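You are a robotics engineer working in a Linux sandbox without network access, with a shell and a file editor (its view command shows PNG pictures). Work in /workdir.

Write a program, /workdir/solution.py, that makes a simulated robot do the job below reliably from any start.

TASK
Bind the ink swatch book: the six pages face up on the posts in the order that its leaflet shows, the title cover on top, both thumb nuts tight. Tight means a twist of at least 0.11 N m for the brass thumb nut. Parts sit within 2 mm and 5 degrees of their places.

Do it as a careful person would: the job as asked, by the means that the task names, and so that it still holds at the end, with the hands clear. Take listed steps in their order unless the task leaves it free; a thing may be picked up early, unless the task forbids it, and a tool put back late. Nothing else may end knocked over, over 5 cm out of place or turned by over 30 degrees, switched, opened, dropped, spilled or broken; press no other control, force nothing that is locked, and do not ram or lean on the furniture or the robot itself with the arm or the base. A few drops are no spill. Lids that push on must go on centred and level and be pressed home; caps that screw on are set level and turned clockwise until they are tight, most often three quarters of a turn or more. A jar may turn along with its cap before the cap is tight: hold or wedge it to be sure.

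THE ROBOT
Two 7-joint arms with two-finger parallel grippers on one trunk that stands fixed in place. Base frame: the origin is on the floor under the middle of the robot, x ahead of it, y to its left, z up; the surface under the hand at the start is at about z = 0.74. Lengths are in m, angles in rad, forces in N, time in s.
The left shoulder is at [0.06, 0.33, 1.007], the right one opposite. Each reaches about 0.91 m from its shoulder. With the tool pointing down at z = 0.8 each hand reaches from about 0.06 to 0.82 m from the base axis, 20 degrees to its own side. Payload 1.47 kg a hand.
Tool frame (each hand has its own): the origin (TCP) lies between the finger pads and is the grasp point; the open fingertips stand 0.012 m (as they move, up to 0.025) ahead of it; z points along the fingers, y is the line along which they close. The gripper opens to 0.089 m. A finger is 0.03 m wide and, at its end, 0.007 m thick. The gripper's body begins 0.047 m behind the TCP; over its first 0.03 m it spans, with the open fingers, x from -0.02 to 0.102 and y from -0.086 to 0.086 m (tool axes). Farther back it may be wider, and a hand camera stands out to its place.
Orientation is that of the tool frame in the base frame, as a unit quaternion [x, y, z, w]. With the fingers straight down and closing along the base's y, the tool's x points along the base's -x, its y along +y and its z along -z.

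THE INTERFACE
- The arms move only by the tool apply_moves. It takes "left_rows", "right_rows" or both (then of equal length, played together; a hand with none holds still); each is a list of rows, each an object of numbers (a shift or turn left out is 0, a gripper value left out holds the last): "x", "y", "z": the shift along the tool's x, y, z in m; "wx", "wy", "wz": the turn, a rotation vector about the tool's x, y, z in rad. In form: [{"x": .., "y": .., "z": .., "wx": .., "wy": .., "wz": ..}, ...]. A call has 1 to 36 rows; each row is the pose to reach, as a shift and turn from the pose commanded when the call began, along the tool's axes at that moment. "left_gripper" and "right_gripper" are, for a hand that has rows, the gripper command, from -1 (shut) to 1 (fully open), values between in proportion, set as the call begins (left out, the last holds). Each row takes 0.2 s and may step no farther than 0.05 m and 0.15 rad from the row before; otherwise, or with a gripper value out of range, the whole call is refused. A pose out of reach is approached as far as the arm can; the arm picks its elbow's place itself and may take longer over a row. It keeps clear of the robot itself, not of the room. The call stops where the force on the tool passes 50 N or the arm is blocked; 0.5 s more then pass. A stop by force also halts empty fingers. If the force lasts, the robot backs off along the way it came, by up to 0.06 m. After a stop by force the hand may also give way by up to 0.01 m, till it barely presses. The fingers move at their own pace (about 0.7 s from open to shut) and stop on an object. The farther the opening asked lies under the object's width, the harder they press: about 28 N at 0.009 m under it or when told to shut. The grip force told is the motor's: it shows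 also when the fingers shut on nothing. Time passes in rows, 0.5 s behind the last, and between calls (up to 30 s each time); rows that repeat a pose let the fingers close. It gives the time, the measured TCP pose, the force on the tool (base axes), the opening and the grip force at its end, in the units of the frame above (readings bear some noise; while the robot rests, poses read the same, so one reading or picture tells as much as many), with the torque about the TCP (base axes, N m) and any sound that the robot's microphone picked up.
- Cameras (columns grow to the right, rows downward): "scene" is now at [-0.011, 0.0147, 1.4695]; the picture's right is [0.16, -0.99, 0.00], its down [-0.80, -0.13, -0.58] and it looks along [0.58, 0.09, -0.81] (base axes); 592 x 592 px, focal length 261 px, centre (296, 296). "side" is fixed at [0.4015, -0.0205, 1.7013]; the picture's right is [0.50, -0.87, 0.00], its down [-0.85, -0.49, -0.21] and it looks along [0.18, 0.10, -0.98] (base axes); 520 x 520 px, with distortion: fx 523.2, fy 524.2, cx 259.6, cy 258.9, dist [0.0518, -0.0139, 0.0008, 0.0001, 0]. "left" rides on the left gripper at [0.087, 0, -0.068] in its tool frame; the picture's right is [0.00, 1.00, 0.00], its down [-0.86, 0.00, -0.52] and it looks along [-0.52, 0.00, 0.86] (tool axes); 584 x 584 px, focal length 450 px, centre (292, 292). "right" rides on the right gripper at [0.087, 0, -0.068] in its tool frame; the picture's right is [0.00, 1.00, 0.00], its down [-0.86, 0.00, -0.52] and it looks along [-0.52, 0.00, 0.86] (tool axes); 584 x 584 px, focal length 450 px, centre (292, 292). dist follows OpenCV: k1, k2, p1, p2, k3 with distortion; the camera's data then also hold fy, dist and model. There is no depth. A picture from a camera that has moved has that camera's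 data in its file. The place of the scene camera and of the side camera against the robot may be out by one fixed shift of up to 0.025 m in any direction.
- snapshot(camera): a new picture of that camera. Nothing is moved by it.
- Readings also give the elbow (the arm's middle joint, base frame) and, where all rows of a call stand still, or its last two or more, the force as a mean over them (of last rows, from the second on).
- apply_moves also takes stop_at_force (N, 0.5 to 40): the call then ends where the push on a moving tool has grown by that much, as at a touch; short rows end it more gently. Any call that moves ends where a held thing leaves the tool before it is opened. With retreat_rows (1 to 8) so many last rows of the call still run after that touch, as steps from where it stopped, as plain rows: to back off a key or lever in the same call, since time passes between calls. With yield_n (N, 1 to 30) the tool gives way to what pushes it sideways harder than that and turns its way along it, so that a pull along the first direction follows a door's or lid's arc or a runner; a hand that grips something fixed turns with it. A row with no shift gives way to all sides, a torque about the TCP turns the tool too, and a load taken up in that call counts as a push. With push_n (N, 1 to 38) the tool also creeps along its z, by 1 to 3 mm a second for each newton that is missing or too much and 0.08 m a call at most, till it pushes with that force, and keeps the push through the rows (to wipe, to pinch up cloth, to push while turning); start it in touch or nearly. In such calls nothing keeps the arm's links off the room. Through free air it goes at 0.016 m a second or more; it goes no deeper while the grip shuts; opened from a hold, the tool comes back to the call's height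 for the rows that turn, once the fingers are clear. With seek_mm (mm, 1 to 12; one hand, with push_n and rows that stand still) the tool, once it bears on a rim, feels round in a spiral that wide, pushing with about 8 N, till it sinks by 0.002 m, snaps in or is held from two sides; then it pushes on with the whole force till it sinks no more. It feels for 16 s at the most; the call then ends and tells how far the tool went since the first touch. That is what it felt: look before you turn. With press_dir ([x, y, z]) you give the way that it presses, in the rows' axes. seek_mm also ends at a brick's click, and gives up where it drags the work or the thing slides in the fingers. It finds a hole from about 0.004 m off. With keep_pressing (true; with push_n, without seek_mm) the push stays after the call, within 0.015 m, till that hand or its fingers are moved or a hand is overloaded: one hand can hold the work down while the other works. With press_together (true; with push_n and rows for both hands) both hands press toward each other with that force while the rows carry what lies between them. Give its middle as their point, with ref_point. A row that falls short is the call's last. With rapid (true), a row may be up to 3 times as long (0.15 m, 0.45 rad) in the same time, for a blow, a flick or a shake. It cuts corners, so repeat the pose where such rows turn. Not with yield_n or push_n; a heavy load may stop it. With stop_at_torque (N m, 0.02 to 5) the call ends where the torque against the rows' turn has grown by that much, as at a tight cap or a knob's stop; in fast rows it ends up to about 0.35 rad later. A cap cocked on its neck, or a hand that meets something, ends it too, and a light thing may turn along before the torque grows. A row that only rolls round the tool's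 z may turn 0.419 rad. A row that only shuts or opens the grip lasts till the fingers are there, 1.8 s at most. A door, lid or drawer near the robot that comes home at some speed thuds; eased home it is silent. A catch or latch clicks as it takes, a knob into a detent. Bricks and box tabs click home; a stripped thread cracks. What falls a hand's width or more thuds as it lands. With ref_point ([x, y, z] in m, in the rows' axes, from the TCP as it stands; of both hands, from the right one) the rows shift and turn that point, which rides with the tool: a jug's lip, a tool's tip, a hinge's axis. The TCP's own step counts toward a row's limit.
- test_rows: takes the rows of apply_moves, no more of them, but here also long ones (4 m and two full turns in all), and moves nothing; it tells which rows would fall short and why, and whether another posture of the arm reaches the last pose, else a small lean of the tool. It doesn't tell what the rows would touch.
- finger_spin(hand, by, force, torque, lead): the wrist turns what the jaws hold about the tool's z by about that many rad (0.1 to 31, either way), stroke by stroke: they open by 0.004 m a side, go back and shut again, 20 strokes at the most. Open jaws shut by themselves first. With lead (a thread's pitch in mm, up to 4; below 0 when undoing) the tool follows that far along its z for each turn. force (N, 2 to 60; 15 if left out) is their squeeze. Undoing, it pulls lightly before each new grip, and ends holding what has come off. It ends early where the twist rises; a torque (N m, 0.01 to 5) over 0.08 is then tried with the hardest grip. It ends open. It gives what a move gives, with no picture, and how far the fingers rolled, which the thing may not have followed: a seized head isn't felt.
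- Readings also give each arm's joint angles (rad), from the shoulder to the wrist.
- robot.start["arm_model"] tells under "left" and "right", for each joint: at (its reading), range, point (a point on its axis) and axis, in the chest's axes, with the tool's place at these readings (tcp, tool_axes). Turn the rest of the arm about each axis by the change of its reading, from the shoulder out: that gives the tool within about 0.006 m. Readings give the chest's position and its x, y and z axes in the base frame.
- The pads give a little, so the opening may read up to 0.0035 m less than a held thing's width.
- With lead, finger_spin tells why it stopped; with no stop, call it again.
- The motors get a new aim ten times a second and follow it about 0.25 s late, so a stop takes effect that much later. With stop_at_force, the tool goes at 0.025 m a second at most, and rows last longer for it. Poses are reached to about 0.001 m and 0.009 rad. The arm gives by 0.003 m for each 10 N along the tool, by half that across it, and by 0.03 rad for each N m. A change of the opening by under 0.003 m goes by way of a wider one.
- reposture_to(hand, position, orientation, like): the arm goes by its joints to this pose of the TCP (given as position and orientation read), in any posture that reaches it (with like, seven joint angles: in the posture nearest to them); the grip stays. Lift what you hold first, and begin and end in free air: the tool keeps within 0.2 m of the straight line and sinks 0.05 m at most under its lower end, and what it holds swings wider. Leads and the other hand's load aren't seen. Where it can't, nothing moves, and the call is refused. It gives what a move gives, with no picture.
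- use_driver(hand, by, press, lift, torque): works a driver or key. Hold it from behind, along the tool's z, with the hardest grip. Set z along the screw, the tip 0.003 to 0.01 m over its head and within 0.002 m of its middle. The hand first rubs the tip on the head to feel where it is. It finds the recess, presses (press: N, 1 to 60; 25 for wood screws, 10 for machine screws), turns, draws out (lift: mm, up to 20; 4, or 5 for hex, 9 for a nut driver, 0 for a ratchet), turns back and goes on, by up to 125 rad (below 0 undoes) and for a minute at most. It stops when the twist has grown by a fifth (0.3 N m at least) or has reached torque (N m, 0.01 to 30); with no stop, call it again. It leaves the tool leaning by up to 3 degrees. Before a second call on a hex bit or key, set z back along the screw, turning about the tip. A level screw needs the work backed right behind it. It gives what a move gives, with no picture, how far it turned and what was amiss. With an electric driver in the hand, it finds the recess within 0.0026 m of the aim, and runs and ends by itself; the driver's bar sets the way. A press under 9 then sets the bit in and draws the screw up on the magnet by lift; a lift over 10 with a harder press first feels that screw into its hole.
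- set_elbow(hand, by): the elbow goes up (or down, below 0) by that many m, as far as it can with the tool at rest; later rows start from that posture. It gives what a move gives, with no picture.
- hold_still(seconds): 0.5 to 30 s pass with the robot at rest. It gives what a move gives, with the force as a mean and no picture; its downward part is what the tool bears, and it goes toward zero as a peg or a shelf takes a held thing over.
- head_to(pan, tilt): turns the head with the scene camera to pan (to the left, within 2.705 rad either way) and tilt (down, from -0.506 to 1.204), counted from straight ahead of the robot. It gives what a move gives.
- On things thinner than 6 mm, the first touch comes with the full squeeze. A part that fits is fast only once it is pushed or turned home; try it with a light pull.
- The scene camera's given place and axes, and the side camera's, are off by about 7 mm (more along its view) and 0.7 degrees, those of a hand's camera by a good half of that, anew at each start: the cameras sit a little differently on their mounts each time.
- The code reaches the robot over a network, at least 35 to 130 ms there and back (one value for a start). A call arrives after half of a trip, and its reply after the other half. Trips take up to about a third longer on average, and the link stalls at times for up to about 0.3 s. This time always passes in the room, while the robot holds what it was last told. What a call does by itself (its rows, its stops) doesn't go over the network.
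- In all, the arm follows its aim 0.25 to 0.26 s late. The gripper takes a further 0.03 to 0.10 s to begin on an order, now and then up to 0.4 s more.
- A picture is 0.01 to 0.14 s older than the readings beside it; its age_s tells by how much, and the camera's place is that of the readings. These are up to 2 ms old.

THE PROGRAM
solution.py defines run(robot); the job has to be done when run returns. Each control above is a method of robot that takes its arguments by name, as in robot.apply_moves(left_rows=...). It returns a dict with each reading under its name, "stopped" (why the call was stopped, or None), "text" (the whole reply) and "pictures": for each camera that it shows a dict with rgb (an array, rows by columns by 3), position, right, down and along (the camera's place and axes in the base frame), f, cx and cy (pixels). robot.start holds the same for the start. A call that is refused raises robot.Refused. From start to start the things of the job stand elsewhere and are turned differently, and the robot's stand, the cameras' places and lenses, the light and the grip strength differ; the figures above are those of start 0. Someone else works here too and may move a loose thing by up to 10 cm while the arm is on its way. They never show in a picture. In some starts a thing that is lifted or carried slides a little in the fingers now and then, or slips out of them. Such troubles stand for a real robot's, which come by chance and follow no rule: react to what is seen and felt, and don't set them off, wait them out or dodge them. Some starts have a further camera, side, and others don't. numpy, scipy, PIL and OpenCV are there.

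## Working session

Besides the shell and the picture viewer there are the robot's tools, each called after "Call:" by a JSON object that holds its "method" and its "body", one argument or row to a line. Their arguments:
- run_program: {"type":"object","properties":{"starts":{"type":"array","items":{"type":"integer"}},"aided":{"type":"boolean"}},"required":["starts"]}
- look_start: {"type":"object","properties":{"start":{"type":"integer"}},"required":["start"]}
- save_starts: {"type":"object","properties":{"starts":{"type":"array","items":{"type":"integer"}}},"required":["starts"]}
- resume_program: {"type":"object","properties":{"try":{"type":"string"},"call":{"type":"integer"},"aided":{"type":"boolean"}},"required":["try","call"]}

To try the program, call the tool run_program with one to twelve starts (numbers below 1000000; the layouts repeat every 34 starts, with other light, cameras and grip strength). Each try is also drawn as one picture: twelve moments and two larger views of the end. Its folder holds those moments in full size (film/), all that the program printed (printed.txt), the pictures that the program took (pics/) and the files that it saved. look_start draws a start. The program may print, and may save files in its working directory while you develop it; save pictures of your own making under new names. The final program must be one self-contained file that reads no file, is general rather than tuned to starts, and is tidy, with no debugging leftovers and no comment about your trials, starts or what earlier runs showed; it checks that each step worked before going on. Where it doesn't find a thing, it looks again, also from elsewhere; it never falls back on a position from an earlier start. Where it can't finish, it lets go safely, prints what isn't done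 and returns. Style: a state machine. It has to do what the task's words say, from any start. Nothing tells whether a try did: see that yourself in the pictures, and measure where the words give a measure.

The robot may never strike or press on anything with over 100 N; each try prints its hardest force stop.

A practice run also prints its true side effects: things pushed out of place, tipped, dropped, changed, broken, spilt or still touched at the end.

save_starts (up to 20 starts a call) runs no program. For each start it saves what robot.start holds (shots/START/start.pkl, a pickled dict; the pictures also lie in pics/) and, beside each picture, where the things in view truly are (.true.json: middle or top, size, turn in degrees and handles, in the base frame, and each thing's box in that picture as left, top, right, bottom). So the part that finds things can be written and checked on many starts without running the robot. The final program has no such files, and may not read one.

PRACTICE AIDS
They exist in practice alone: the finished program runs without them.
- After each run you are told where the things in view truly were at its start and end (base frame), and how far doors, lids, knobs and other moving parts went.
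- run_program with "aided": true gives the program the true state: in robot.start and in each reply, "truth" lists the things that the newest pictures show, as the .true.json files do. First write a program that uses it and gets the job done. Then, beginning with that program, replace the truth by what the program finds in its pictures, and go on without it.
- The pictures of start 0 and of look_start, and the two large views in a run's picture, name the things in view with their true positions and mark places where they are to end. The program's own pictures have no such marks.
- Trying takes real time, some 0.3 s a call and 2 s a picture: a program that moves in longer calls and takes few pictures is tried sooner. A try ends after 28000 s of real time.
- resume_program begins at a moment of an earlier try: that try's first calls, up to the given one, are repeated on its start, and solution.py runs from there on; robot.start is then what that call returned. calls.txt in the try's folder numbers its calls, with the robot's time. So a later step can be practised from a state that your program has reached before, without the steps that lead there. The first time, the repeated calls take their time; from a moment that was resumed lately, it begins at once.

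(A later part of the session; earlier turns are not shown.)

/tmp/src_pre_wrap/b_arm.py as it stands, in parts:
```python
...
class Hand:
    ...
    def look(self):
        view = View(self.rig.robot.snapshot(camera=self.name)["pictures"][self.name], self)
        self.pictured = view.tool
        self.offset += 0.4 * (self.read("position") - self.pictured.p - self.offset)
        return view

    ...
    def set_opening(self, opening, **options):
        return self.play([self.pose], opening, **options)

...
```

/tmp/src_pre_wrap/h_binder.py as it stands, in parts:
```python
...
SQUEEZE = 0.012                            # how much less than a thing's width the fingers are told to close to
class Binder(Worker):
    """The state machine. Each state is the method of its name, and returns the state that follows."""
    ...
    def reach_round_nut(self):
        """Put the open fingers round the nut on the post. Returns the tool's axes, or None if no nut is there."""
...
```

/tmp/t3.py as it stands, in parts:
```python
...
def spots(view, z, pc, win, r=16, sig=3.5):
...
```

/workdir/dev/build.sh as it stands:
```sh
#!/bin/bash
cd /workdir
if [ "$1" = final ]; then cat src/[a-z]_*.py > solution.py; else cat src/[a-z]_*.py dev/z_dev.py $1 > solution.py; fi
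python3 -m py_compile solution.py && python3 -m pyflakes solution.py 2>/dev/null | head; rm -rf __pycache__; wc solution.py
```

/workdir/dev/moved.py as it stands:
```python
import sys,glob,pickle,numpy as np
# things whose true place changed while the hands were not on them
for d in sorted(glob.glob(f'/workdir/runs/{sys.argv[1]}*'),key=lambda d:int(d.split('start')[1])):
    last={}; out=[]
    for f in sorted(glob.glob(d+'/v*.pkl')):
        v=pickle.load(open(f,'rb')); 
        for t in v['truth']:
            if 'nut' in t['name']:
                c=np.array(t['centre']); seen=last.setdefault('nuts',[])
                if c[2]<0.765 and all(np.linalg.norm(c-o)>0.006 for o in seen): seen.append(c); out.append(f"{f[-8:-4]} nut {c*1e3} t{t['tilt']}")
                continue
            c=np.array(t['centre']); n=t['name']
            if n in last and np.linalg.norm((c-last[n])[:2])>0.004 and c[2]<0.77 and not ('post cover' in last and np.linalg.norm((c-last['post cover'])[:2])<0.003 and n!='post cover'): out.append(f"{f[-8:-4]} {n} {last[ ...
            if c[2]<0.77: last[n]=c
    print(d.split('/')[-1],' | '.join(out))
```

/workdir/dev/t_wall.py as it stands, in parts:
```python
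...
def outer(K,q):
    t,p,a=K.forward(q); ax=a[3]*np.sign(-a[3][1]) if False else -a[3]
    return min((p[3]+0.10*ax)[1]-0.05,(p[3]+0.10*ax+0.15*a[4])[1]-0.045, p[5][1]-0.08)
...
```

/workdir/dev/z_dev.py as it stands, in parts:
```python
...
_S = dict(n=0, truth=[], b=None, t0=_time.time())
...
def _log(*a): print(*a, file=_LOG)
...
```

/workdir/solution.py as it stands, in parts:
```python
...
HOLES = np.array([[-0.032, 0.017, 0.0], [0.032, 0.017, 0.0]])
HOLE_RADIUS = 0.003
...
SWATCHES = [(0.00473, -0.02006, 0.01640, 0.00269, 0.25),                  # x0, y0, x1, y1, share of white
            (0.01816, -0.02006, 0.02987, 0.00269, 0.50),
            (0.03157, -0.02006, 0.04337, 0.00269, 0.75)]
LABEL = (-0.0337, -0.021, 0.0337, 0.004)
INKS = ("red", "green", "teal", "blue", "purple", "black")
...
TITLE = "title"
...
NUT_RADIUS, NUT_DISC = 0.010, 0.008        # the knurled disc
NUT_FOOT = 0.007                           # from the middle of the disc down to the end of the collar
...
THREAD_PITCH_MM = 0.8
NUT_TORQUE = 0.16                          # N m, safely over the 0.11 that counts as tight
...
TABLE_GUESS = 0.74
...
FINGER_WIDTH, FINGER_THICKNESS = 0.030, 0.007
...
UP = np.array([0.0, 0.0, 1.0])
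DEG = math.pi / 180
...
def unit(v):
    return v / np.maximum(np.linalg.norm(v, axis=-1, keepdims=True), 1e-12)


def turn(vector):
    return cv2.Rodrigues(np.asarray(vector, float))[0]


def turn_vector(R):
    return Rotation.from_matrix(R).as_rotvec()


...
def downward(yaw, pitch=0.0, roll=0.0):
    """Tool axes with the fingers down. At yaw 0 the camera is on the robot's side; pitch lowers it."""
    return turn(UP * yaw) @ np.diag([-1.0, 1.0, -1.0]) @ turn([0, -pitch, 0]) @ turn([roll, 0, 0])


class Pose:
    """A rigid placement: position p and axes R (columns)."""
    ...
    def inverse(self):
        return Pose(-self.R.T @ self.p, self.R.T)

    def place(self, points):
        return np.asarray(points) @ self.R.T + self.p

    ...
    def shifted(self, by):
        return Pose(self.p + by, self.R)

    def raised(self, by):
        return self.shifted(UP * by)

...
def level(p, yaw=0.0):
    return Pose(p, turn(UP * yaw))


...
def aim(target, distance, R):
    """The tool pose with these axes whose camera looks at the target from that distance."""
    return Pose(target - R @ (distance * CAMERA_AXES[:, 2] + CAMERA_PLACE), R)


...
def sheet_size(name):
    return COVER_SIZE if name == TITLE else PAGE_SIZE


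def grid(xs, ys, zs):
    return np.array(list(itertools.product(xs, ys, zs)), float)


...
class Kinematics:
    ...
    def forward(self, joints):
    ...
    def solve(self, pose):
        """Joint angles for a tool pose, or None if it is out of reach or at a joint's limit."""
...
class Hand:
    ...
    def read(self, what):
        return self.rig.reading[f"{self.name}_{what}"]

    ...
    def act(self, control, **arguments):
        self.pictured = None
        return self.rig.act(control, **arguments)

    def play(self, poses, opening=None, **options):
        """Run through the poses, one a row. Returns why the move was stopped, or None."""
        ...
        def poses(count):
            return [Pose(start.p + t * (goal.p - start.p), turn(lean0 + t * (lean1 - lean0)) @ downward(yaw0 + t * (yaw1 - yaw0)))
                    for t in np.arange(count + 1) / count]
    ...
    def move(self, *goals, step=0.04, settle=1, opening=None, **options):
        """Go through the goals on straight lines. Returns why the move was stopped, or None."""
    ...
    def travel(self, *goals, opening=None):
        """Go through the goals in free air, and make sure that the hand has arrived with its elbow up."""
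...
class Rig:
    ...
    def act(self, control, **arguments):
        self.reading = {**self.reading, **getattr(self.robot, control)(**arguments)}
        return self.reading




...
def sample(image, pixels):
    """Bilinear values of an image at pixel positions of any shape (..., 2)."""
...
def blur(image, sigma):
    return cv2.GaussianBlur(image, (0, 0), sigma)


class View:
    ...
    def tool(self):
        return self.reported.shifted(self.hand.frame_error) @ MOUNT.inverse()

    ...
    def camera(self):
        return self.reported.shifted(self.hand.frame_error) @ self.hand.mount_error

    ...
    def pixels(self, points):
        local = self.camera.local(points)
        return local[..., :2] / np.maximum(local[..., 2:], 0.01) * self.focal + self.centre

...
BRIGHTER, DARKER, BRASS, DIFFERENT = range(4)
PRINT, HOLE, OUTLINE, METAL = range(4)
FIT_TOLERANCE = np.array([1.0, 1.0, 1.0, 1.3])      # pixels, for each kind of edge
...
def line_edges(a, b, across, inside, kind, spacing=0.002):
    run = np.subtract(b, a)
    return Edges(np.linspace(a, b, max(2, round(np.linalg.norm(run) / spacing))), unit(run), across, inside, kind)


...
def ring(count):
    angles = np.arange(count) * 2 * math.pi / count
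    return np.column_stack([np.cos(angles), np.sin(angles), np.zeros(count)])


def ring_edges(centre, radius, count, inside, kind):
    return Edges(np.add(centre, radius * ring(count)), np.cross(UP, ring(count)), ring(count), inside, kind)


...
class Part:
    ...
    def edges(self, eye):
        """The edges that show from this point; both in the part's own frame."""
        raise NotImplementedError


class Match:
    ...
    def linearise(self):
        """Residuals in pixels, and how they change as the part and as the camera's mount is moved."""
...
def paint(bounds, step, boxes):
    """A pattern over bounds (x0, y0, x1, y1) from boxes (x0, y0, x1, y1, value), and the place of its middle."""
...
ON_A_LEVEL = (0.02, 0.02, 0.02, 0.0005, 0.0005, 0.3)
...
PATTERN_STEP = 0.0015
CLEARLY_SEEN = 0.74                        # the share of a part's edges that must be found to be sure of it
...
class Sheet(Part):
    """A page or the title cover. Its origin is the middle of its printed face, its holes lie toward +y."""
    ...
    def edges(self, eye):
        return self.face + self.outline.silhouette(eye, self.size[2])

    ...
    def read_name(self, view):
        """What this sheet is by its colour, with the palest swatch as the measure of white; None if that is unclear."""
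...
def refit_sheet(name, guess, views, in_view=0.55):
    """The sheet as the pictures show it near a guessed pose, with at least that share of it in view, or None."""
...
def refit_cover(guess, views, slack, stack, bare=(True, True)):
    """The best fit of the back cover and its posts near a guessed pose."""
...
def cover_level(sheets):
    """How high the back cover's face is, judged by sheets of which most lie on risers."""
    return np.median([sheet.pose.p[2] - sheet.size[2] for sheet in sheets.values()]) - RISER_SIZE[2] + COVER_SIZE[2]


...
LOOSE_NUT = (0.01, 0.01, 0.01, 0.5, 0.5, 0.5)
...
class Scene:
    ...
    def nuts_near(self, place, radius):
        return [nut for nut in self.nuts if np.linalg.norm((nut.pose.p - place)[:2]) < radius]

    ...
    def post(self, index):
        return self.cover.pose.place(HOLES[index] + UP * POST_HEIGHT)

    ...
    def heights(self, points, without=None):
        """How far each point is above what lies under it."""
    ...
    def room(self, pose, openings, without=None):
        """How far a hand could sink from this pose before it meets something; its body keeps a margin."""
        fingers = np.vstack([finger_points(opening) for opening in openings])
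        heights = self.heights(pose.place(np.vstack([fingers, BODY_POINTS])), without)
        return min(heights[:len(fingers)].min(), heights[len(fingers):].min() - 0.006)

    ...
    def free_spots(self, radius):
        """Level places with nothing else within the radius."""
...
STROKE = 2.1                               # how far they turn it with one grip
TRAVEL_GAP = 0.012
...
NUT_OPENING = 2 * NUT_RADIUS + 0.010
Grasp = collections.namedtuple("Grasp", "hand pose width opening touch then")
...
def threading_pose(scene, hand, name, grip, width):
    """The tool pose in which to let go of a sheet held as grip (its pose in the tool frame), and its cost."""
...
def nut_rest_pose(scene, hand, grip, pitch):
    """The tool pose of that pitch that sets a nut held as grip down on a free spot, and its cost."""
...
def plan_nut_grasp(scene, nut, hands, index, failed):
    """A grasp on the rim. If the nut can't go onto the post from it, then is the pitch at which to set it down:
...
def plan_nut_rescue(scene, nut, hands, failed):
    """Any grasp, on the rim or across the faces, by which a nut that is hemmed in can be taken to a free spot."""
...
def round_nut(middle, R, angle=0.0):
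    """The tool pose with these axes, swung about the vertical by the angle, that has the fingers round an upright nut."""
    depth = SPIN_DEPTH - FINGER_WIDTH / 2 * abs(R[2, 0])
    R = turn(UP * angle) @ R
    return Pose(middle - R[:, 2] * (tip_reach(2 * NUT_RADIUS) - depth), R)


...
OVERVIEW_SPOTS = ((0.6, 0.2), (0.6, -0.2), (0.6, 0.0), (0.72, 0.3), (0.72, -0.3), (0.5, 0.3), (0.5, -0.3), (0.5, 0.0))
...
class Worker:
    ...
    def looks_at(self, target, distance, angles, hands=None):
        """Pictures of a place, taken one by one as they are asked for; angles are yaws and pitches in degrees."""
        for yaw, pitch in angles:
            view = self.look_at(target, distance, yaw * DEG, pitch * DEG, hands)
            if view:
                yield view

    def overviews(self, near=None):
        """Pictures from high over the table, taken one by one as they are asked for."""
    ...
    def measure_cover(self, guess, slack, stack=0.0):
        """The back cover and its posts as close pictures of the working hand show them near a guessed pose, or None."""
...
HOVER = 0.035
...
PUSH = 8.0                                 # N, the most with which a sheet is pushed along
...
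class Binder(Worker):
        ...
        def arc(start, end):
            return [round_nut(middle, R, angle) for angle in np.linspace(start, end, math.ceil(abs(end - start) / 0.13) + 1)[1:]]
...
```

```bash
cd /workdir && cat > /tmp/wrap.py <<'E'
R = {}
def r(f, n, text, span=1): R.setdefault(f, []).append((n, span, text))
r('a_head',176,'''    heights = tip - np.array([0.004, 0.008, 0.016, 0.023, 0.03])
    sides = grid(across[[0, 5, 10]], [inner, inner + FINGER_THICKNESS], heights)''')
r('b_arm',137,'''            return [Pose(start.p + t * (goal.p - start.p),
                         turn(lean0 + t * (lean1 - lean0)) @ downward(yaw0 + t * (yaw1 - yaw0)))''')
r('b_arm',153,'''            first = start.inverse() @ poses[0]
            if np.linalg.norm(first.p) > 0.049 or np.linalg.norm(turn_vector(first.R)) > 0.148:''')
r('c_view',136,'''    one, other = (line_edges(foot + out * radius, foot + out * radius + UP * height, out, inside, kind, spacing)
                  for out in (side, -side))''')
r('c_view',162,'''        pixels, along, across = (view.pixels(part.pose.place(edges.points + 1e-4 * way))
                                 for way in (0, edges.along, edges.across))''')
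r('c_view',168,'''        colour, brass = (sum(sample(image, lines + k * along[:, None]) for k in (-1, 0, 1)) / 3
                         for image in (view.rgb, view.brass))''')
r('c_view',172,'''        response = np.select([inside == BRIGHTER, inside == DARKER, inside == BRASS],
                             [fall.mean(axis=2), -fall.mean(axis=2), brass_fall],''')
r('c_view',199,'''    slacks = [part.slack for part in parts] + [[0.02 if calibrate else 1e-8] * 6, [0.1] * 4]
    stiffness = np.concatenate(slacks) ** -2.0''')
r('c_view',220,'''        hits = sum(np.sum((np.abs(match.linearise()[0] + growth[match.kind]) < FIT_TOLERANCE[match.kind])
                          & (match.weight > 0.3)) for match in own)''')
r('c_view',256,'''        cover = (np.clip(np.minimum(x - x0, x1 - x) / step + 0.5, 0, 1)
                 * np.clip(np.minimum(y - y0, y1 - y) / step + 0.5, 0, 1))''')
r('d_sheet',32,'''        one, other = (ring_edges(hole, HOLE_RADIUS, 14, DARKER, HOLE) for hole in HOLES)
        self.face = one + other''')
r('d_sheet',61,'''    steps = np.diag([0.005, 0.005, 0.005, 0.25, 0.2, 0.1])
    starts = [np.zeros(6)] + [sign * step for step in steps for sign in (1, -1)]''')
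r('d_sheet',76,'''    pixels_per_m = view.focal[0] / np.linalg.norm(planes[0].p - view.camera.p)
    image = blur(np.log(view.rgb.min(axis=2) + 20), 0.0006 * pixels_per_m)
    kinds = []
    if any(name in INKS for name in names):
        kinds.append((INKS[0], 8, paint((0.0, -0.024, 0.047, 0.011), PATTERN_STEP, SWATCHES)))
    if TITLE in names:
        kinds.append((TITLE, 4, paint((-0.046, -0.026, 0.046, 0.012), PATTERN_STEP, [(*LABEL, 1.0)])))''',3)
r('d_sheet',145,'''    clear = [cover for cover in covers if cover.support > 0.78 and cover.seen > 0.9]
    return max(clear, key=lambda cover: cover.support, default=None)''')
r('e_nut',56,'''    peaks = (smooth >= cv2.dilate(smooth, np.ones((21, 21), np.uint8))) & (smooth > 0.25) & (clear > 0)
    for row, column in np.argwhere(peaks):''')
r('e_nut',66,'''    rays = [unit(place - view.camera.p) for view, place in zip(views, places)]
    across = [np.eye(3) - np.outer(ray, ray) for ray in rays]
    pull = sum(A @ place for A, place in zip(across, places))
    return np.linalg.solve(sum(across) + 0.01 * np.eye(3), pull + 0.01 * np.mean(places, axis=0))''',2)
r('e_nut',99,'''                       for flip in (0, math.pi) for shift in (-0.002, 0, 0.002)
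                       for lean in [np.zeros(3), *0.2 * ring(4)]], views, LOOSE_NUT)''',2)
r('f_plan',99,'''        """How hard it is for the arm to take this pose: infinite if it can't, or would stick out past the work."""''')
r('f_plan',134,'''    """Of (cost, ...) options the result that costs least in all; assess gives an option's further cost and result."""''')
r('f_plan',208,'''        grips = [tool.inverse() @ pose @ level([0, 0, 0], squared) for squared in {0.0, skew}]
        further, then = max((threading_pose(scene, hand, sheet.name, grip, width) for grip in grips),
                            key=lambda item: item[0])''',2)
r('f_plan',248,'''    """How the back of the shut fingers can push a sheet at least so far, to a better place; None if they can't."""''')
r('f_plan',254,'''        rooms = [scene.room(tool.shifted(way * gone), (0.0,), sheet.name)
                 for gone in np.arange(0, behind + length + 0.004, 0.004)]''')
r('f_plan',273,'''            cost = (costs[k] + 0.1 * rank + 0.04 * abs(pitch) + 30 * abs(aside)
                    + 0.02 * abs(roll - max(0, sheet.pose.tilt / DEG - 25)))''')
r('f_plan',360,'''        cost += (posts if then is None else rests)[key]
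        return cost, Grasp(hand, tool, 2 * NUT_RADIUS, NUT_OPENING, False, then)''')
r('f_plan',375,'''                insecure = 3 * (1 - hold) + 0.01 * abs(x) + 0.08 * max(0, abs(x) - 8) + 0.1 * max(0, 4 - depth)
                ways[key] += [(cost + insecure, point, then) for cost, then in onward[:2] if hold > 0.6]
        options += [(cost + 0.5 * abs(pitch), hand, R, point, then)
                    for cost, point, then in ways[key] for hand in hands]''',3)
r('f_plan',387,'''        between_faces = nut.pose.place(UP * (NUT_DISC / 2 - NUT_FOOT) / 2)
        holds += [(azimuth + side, NUT_FOOT + NUT_DISC / 2, between_faces) for side in (90, 270)]''')
r('f_plan',406,'''    """The tool pose with these axes, swung about the vertical by the angle, with the fingers round an upright nut."""''')
r('f_plan',423,'''    """The tool pose in which to lay a sheet held as grip on an empty riser, or else on a free spot, or None."""''')
r('f_plan',434,'''    places = [(0, riser) for riser in scene.risers.values()]
    places += [(1, level(spot, scene.board.yaw)) for spot in scene.free_spots(0.065)[::3]]''')
r('f_plan',501,'''            poses = (arm.forward(joints)[0].raised(rise) for rise, *joints in way)
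            if all(scene.heights(pose.place(points)).min() > 2 * TRAVEL_GAP for pose in poses):''')
r('g_work',11,'''    pitch = np.interp(x, [0.5, 0.6, 0.72], [-8, -18, -33]) * DEG
    return aim(np.array([x, y, TABLE_GUESS]), 0.47, downward(math.pi, pitch))''')
r('g_work',70,'''        spots = list(OVERVIEW_SPOTS)
        if near is not None:
            spots.sort(key=lambda spot: np.linalg.norm(near[:2] - spot) + abs(spot[0] - 0.6))
        for x, y in spots:''')
r('g_work',92,'''        """Add to the scene what looks like a loose nut from above, if it is so far apart from the known ones."""''')
r('g_work',134,'''        angles = [(away, 0), (180, -5), (-away, 0), (away, -25)]
        bare = [nut is None for nut in self.scene.on_post]
        for view in self.looks_at(guess.raised(stack).p, 0.19, angles, [self.hand]):''')
r('g_work',138,'''                cover = refit_cover(first.pose if first else guess, views, slack, stack, bare)''')
r('h_binder',4,'''State = enum.Enum("State", """
    STAND_BY SURVEY READ_LEAFLET CALIBRATE_HAND CHOOSE
    FIND_SHEET PICK_SHEET PUSH_SHEET THREAD_SHEET BACK_OFF LAY_SHEET_DOWN CHECK_SHEET PRESS_SHEET FIND_POSTS
    FIND_NUT PICK_NUT LAY_NUT_DOWN SET_NUT SPIN_NUT TIGHTEN
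    INSPECT RECOVER GIVE_UP CLEAR""")''',3)
r('h_binder',87,'''            R = downward(hand.side * yaw * DEG, 15 * DEG, hand.side * 30 * DEG)
            pose = aim(plane.place([0, 0.045, 0]), 0.58, R)''')
r('h_binder',101,'''        guess = sheets and level([*scene.cover.pose.p[:2], cover_level(sheets)], scene.cover.pose.yaw)
        cover = guess and self.measure_cover(guess, ON_A_LEVEL)''')
r('h_binder',138,'''        views = itertools.chain(self.looks_at(near, 0.27, [(180, -25)]),
                                self.looks_at(near, 0.22, [(90, -25), (270, -25)]), self.overviews(near))
        for view in views:''',2)
r('h_binder',191,'''            start = hand.pose.raised(-0.0008 * push.touch)
            hand.move(start, start.shifted(push.shift), step=0.004, stop_at_force=PUSH)''',2)
r('h_binder',200,'''        opening = grasp.opening if abs(grasp.opening - hand.opening) > 0.003 else None
        hand.travel(grasp.pose.raised(HOVER / 2), opening=opening)''')
r('h_binder',215,'''        guesses = [view.tool @ self.grip @ level([x, 0, 0], yaw)
                   for x in (0, -0.01, 0.01) for yaw in (0, -0.2, 0.2, -0.35, 0.35)]''')
r('h_binder',267,'''            fall = self.scene.heights(pose.p) - sheet_size(self.job)[2]
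            self.scene.sheets[self.job] = Sheet(self.job, pose.raised(-fall))''')
r('h_binder',287,'''        fits = ((refit_sheet(name, guess, [view]), view) for view in views for guess in (seat, scene.sheets[name].pose))
        clear = ((sheet, view) for sheet, view in fits
                 if sheet and sheet.support > CLEARLY_SEEN and sheet.read_name(view) in (name, None))
        sheet, view = next(clear, (None, None))''',3)
r('h_binder',336,'''            tip = scene.post(self.job)
            for guess in sorted(scene.nuts, key=lambda nut: (nut is not self.nut, np.linalg.norm(nut.pose.p - tip))):''')
r('h_binder',344,'''                    same = scene.nuts_near(nut.pose.p, 1.3 * NUT_RADIUS)
                    scene.nuts = [nut] + [other for other in scene.nuts if other not in same]''')
r('h_binder',356,'''        grasp = (plan_nut_grasp(scene, nut, self.hands, self.job, self.failed)
                 or plan_nut_rescue(scene, nut, self.hands, self.failed))''')
r('h_binder',392,'''            starts = [last.shifted(view.tool.R[:, 0] * x - UP * z)
                      for x in (-0.003, 0, 0.003) for z in (0, 0.002, 0.004)]''')
r('h_binder',405,'''        pitch = upright if self.rest_pitch is None else self.rest_pitch
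        pose = nut_rest_pose(self.scene, self.hand, self.grip, pitch)[1]''')
r('h_binder',465,'''            angles = np.linspace(start, end, math.ceil(abs(end - start) / 0.13) + 1)
            return [round_nut(middle, R, angle) for angle in angles[1:]]''')
r('h_binder',472,'''            stopped = hand.play(arc(STROKE / 2, -STROKE / 2), stop_at_torque=NUT_TORQUE,
                                push_n=3, press_dir=(-hand.pose.R[2]).tolist())''')
r('h_binder',485,'''            stopped = hand.act("finger_spin", hand=hand.name, by=31.0, force=15,
                               torque=NUT_TORQUE, lead=THREAD_PITCH_MM)["stopped"]''')
r('h_binder',538,'''        print(f"Not done ({self.trouble}). Sheets not bound: {', '.join(sheets) or 'none'}.",
              f"Nuts not tight: {self.tight.count(False)}.")''')
for f, items in R.items():
    L = open(f'/tmp/src_pre_wrap/{f}.py').read().split('\n')
    for n, span, text in sorted(items, reverse=True): L[n-1:n-1+span] = text.split('\n')
    open(f'/workdir/src/{f}.py','w').write('\n'.join(L).rstrip('\n') + '\n')
E
python3 /tmp/wrap.py; grep -n '.\{121,\}' src/*.py; diff -U0 -r /tmp/src_pre_wrap src | grep '^-' | cut -c1-110; dev/build.sh final; awk 'NF==0{c++; if(c==3) print "3 blank at", NR} NF>0{c=0}' solution.py
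```

```text
--- /tmp/src_pre_wrap/a_head.py	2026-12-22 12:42:34.528058837 +0000
-    sides = grid(across[[0, 5, 10]], [inner, inner + FINGER_THICKNESS], tip - np.array([0.004, 0.008, 0.016, 
-
-
--- /tmp/src_pre_wrap/b_arm.py	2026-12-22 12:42:34.528109087 +0000
-            return [Pose(start.p + t * (goal.p - start.p), turn(lean0 + t * (lean1 - lean0)) @ downward(yaw0 
-            if np.linalg.norm(poses[0].p - start.p) > 0.049 or np.linalg.norm(turn_vector(start.R.T @ poses[0
-
-
--- /tmp/src_pre_wrap/c_view.py	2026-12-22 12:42:34.528124817 +0000
-    one, other = (line_edges(foot + s * radius, foot + s * radius + UP * height, s, inside, kind, spacing) fo
-        pixels, along, across = (view.pixels(part.pose.place(edges.points + 1e-4 * way)) for way in (0, edges
-        colour, brass = (sum(sample(image, lines + k * along[:, None]) for k in (-1, 0, 1)) / 3 for image in 
-        response = np.select([inside == BRIGHTER, inside == DARKER, inside == BRASS], [fall.mean(axis=2), -fa
-    stiffness = np.r_[np.concatenate([part.slack for part in parts]), [0.02 if calibrate else 1e-8] * 6, [0.1
-        hits = sum(np.sum((np.abs(match.linearise()[0] + growth[match.kind]) < FIT_TOLERANCE[match.kind]) & (
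-        cover = np.clip(np.minimum(x - x0, x1 - x) / step + 0.5, 0, 1) * np.clip(np.minimum(y - y0, y1 - y) /
--- /tmp/src_pre_wrap/d_sheet.py	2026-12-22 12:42:34.528093487 +0000
-        self.face = ring_edges(HOLES[0], HOLE_RADIUS, 14, DARKER, HOLE) + ring_edges(HOLES[1], HOLE_RADIUS, 1
-    starts = [np.zeros(6)] + [sign * step for step in np.diag([0.005, 0.005, 0.005, 0.25, 0.2, 0.1]) for sign
-    image = blur(np.log(view.rgb.min(axis=2) + 20), 0.0006 * view.focal[0] / np.linalg.norm(planes[0].p - vie
-    kinds = [(INKS[0], 8, paint((0.0, -0.024, 0.047, 0.011), PATTERN_STEP, SWATCHES))] * any(name in INKS for
-    kinds += [(TITLE, 4, paint((-0.046, -0.026, 0.046, 0.012), PATTERN_STEP, [(*LABEL, 1.0)]))] * (TITLE in n
-    return max((cover for cover in covers if cover.support > 0.78 and cover.seen > 0.9), key=lambda c: c.supp
--- /tmp/src_pre_wrap/e_nut.py	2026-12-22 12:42:34.528139157 +0000
-    for row, column in np.argwhere((smooth >= cv2.dilate(smooth, np.ones((21, 21), np.uint8))) & (smooth > 0.
-    across = [np.eye(3) - np.outer(ray, ray) for ray in (unit(place - view.camera.p) for view, place in zip(v
-    return np.linalg.solve(sum(across) + 0.01 * np.eye(3), sum(A @ place for A, place in zip(across, places))
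-                       for flip in (0, math.pi) for shift in (-0.002, 0, 0.002) for lean in [np.zeros(3), *0.
-                      views, LOOSE_NUT)
--- /tmp/src_pre_wrap/f_plan.py	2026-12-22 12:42:34.528165177 +0000
-        """How hard it is for the arm to take this pose: infinite if it can't, or if it would stick out past 
-    """Of (cost, ...) options the result with the least cost in all; assess gives an option's further cost an
-        further, then = max((threading_pose(scene, hand, sheet.name, tool.inverse() @ pose @ level([0, 0, 0],
-                             for squared in {0.0, skew}), key=lambda item: item[0])
-    """How the back of the shut fingers can push a sheet to a better place, at least that far off; None if th
-        rooms = [scene.room(tool.shifted(way * gone), (0.0,), sheet.name) for gone in np.arange(0, behind + l
-            cost = costs[k] + 0.1 * rank + 0.04 * abs(pitch) + 0.02 * abs(roll - max(0, sheet.pose.tilt / DEG
-        return cost + (posts if then is None else rests)[key], Grasp(hand, tool, 2 * NUT_RADIUS, NUT_OPENING,
-                ways[key] += [(cost + 3 * (1 - hold) + 0.01 * abs(x) + 0.08 * max(0, abs(x) - 8) + 0.1 * max(
-                              for cost, then in onward[:2] if hold > 0.6]
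-        options += [(cost + 0.5 * abs(pitch), hand, R, point, then) for cost, point, then in ways[key] for ha
-        holds += [(azimuth + side, NUT_FOOT + NUT_DISC / 2, nut.pose.place(UP * (NUT_DISC / 2 - NUT_FOOT) / 2
-    """The tool pose with these axes, swung about the vertical by the angle, that has the fingers round an up
-    """The tool pose in which to lay a sheet held as grip on an empty riser, or else on a free spot; None if 
-    places = [(0, riser) for riser in scene.risers.values()] + [(1, level(spot, scene.board.yaw)) for spot in
-            if all(scene.heights(arm.forward(joints)[0].raised(rise).place(points)).min() > 2 * TRAVEL_GAP fo
--- /tmp/src_pre_wrap/g_work.py	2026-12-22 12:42:34.528151347 +0000
-    return aim(np.array([x, y, TABLE_GUESS]), 0.47, downward(math.pi, np.interp(x, [0.5, 0.6, 0.72], [-8, -18
-        for x, y in sorted(OVERVIEW_SPOTS, key=lambda spot: 0 if near is None else np.linalg.norm(near[:2] - 
-        """Add to the scene what looks like a loose nut in a picture from above, if it is so far apart from t
-        for view in self.looks_at(guess.raised(stack).p, 0.19, [(away, 0), (180, -5), (-away, 0), (away, -25)
-                cover = refit_cover(first.pose if first else guess, views, slack, stack, [nut is None for nut
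--- /tmp/src_pre_wrap/h_binder.py	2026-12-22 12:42:34.528183987 +0000
-State = enum.Enum("State", "STAND_BY SURVEY READ_LEAFLET CALIBRATE_HAND CHOOSE "
-                           "FIND_SHEET PICK_SHEET PUSH_SHEET THREAD_SHEET BACK_OFF LAY_SHEET_DOWN CHECK_SHEET
-                           "FIND_NUT PICK_NUT LAY_NUT_DOWN SET_NUT SPIN_NUT TIGHTEN INSPECT RECOVER GIVE_UP C
-            pose = aim(plane.place([0, 0.045, 0]), 0.58, downward(hand.side * yaw * DEG, 15 * DEG, hand.side 
-        cover = sheets and self.measure_cover(level([*scene.cover.pose.p[:2], cover_level(sheets)], scene.cov
-        angles = [(180, -25), (90, -25), (270, -25)]
-        for view in itertools.chain(self.looks_at(near, 0.27, angles[:1]), self.looks_at(near, 0.22, angles[1
-            start = hand.pose
-            hand.move(start.raised(-0.0008 * push.touch), start.raised(-0.0008 * push.touch).shifted(push.shi
-        hand.travel(grasp.pose.raised(HOVER / 2), opening=grasp.opening if abs(grasp.opening - hand.opening) 
-        guesses = [view.tool @ self.grip @ level([x, 0, 0], yaw) for x in (0, -0.01, 0.01) for yaw in (0, -0.
-            self.scene.sheets[self.job] = Sheet(self.job, pose.raised(sheet_size(self.job)[2] - self.scene.he
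-        sheet, view = next(((sheet, view) for sheet, view in fits
-                            if sheet and sheet.support > CLEARLY_SEEN and sheet.read_name(view) in (name, Non
-            for guess in sorted(scene.nuts, key=lambda nut: (nut is not self.nut, np.linalg.norm(nut.pose.p -
-                    scene.nuts = [nut] + [other for other in scene.nuts if other not in scene.nuts_near(nut.p
-        grasp = plan_nut_grasp(scene, nut, self.hands, self.job, self.failed) or plan_nut_rescue(scene, nut, 
-            starts = [last.shifted(view.tool.R[:, 0] * x - UP * z) for x in (-0.003, 0, 0.003) for z in (0, 0
-        pose = nut_rest_pose(self.scene, self.hand, self.grip, upright if self.rest_pitch is None else self.r
-            return [round_nut(middle, R, angle) for angle in np.linspace(start, end, math.ceil(abs(end - star
-            stopped = hand.play(arc(STROKE / 2, -STROKE / 2), stop_at_torque=NUT_TORQUE, push_n=3, press_dir=
-            stopped = hand.act("finger_spin", hand=hand.name, by=31.0, force=15, torque=NUT_TORQUE, lead=THRE
-        print(f"Not done ({self.trouble}). Sheets not bound: {', '.join(sheets) or 'none'}. Nuts not tight: {
  2225  13096 111182 solution.py
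```

```bash
cd /workdir && for b in 016 020 021 022; do python3 dev/moved.py $b 2>/dev/null | tr '|' '\n' | grep -E "post cover|board|leaflet" | head -5; done
cat > dev/ex12.py <<'E'

# measure the twist that each finished nut holds
_clear = Binder.clear
def _clear2(self):
    if all(self.tight):
        for self.job in (0, 1):
            R = self.reach_round_nut(); hand = self.hand; middle = self.scene.on_post[self.job].pose.p
            def yaws(): return [(t['centre'][1], t['yaw']) for t in _S['truth'] if 'nut' in t['name'] or 'post' in t['name']]
            before = yaws(); hand.set_opening(2 * NUT_RADIUS - SQUEEZE); seen = []
            start = hand.pose; zero = np.mean([hand.act('hold_still', seconds=0.5)[hand.name + '_wrist_torque'][2] for _ in range(4)])
            for k in range(1, 30):
                pose = Pose(middle + turn(-UP * 0.012 * k) @ (start.p - middle), turn(-UP * 0.012 * k) @ start.R)
                hand.play([pose] * 2)
                seen.append(round(float(np.mean([hand.act('hold_still', seconds=0.5)[hand.name + '_wrist_torque'][2] for _ in range(2)]) - zero), 2))
                if len(seen) > 1 and min(abs(seen[-1]), abs(seen[-2])) > 0.125: break
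            hand.set_opening(NUT_OPENING); hand.travel(hand.pose.raised(0.02)); hand.look()
            _log('      TWIST', self.job, seen, before, '->', yaws())
    return _clear(self)
Binder.clear = _clear2
E
cat dev/ex11.py dev/ex12.py > dev/ex13.py; dev/build.sh dev/ex13.py
```

```text
 v022 post cover [600.  70. 767.]->[594.  82. 769.] 
 v074 post cover [549. -30. 768.]->[544. -30. 769.] 
 v177 post cover [546. -30. 768.]->[551. -30. 767.]
  2399  14205 121457 solution.py
```

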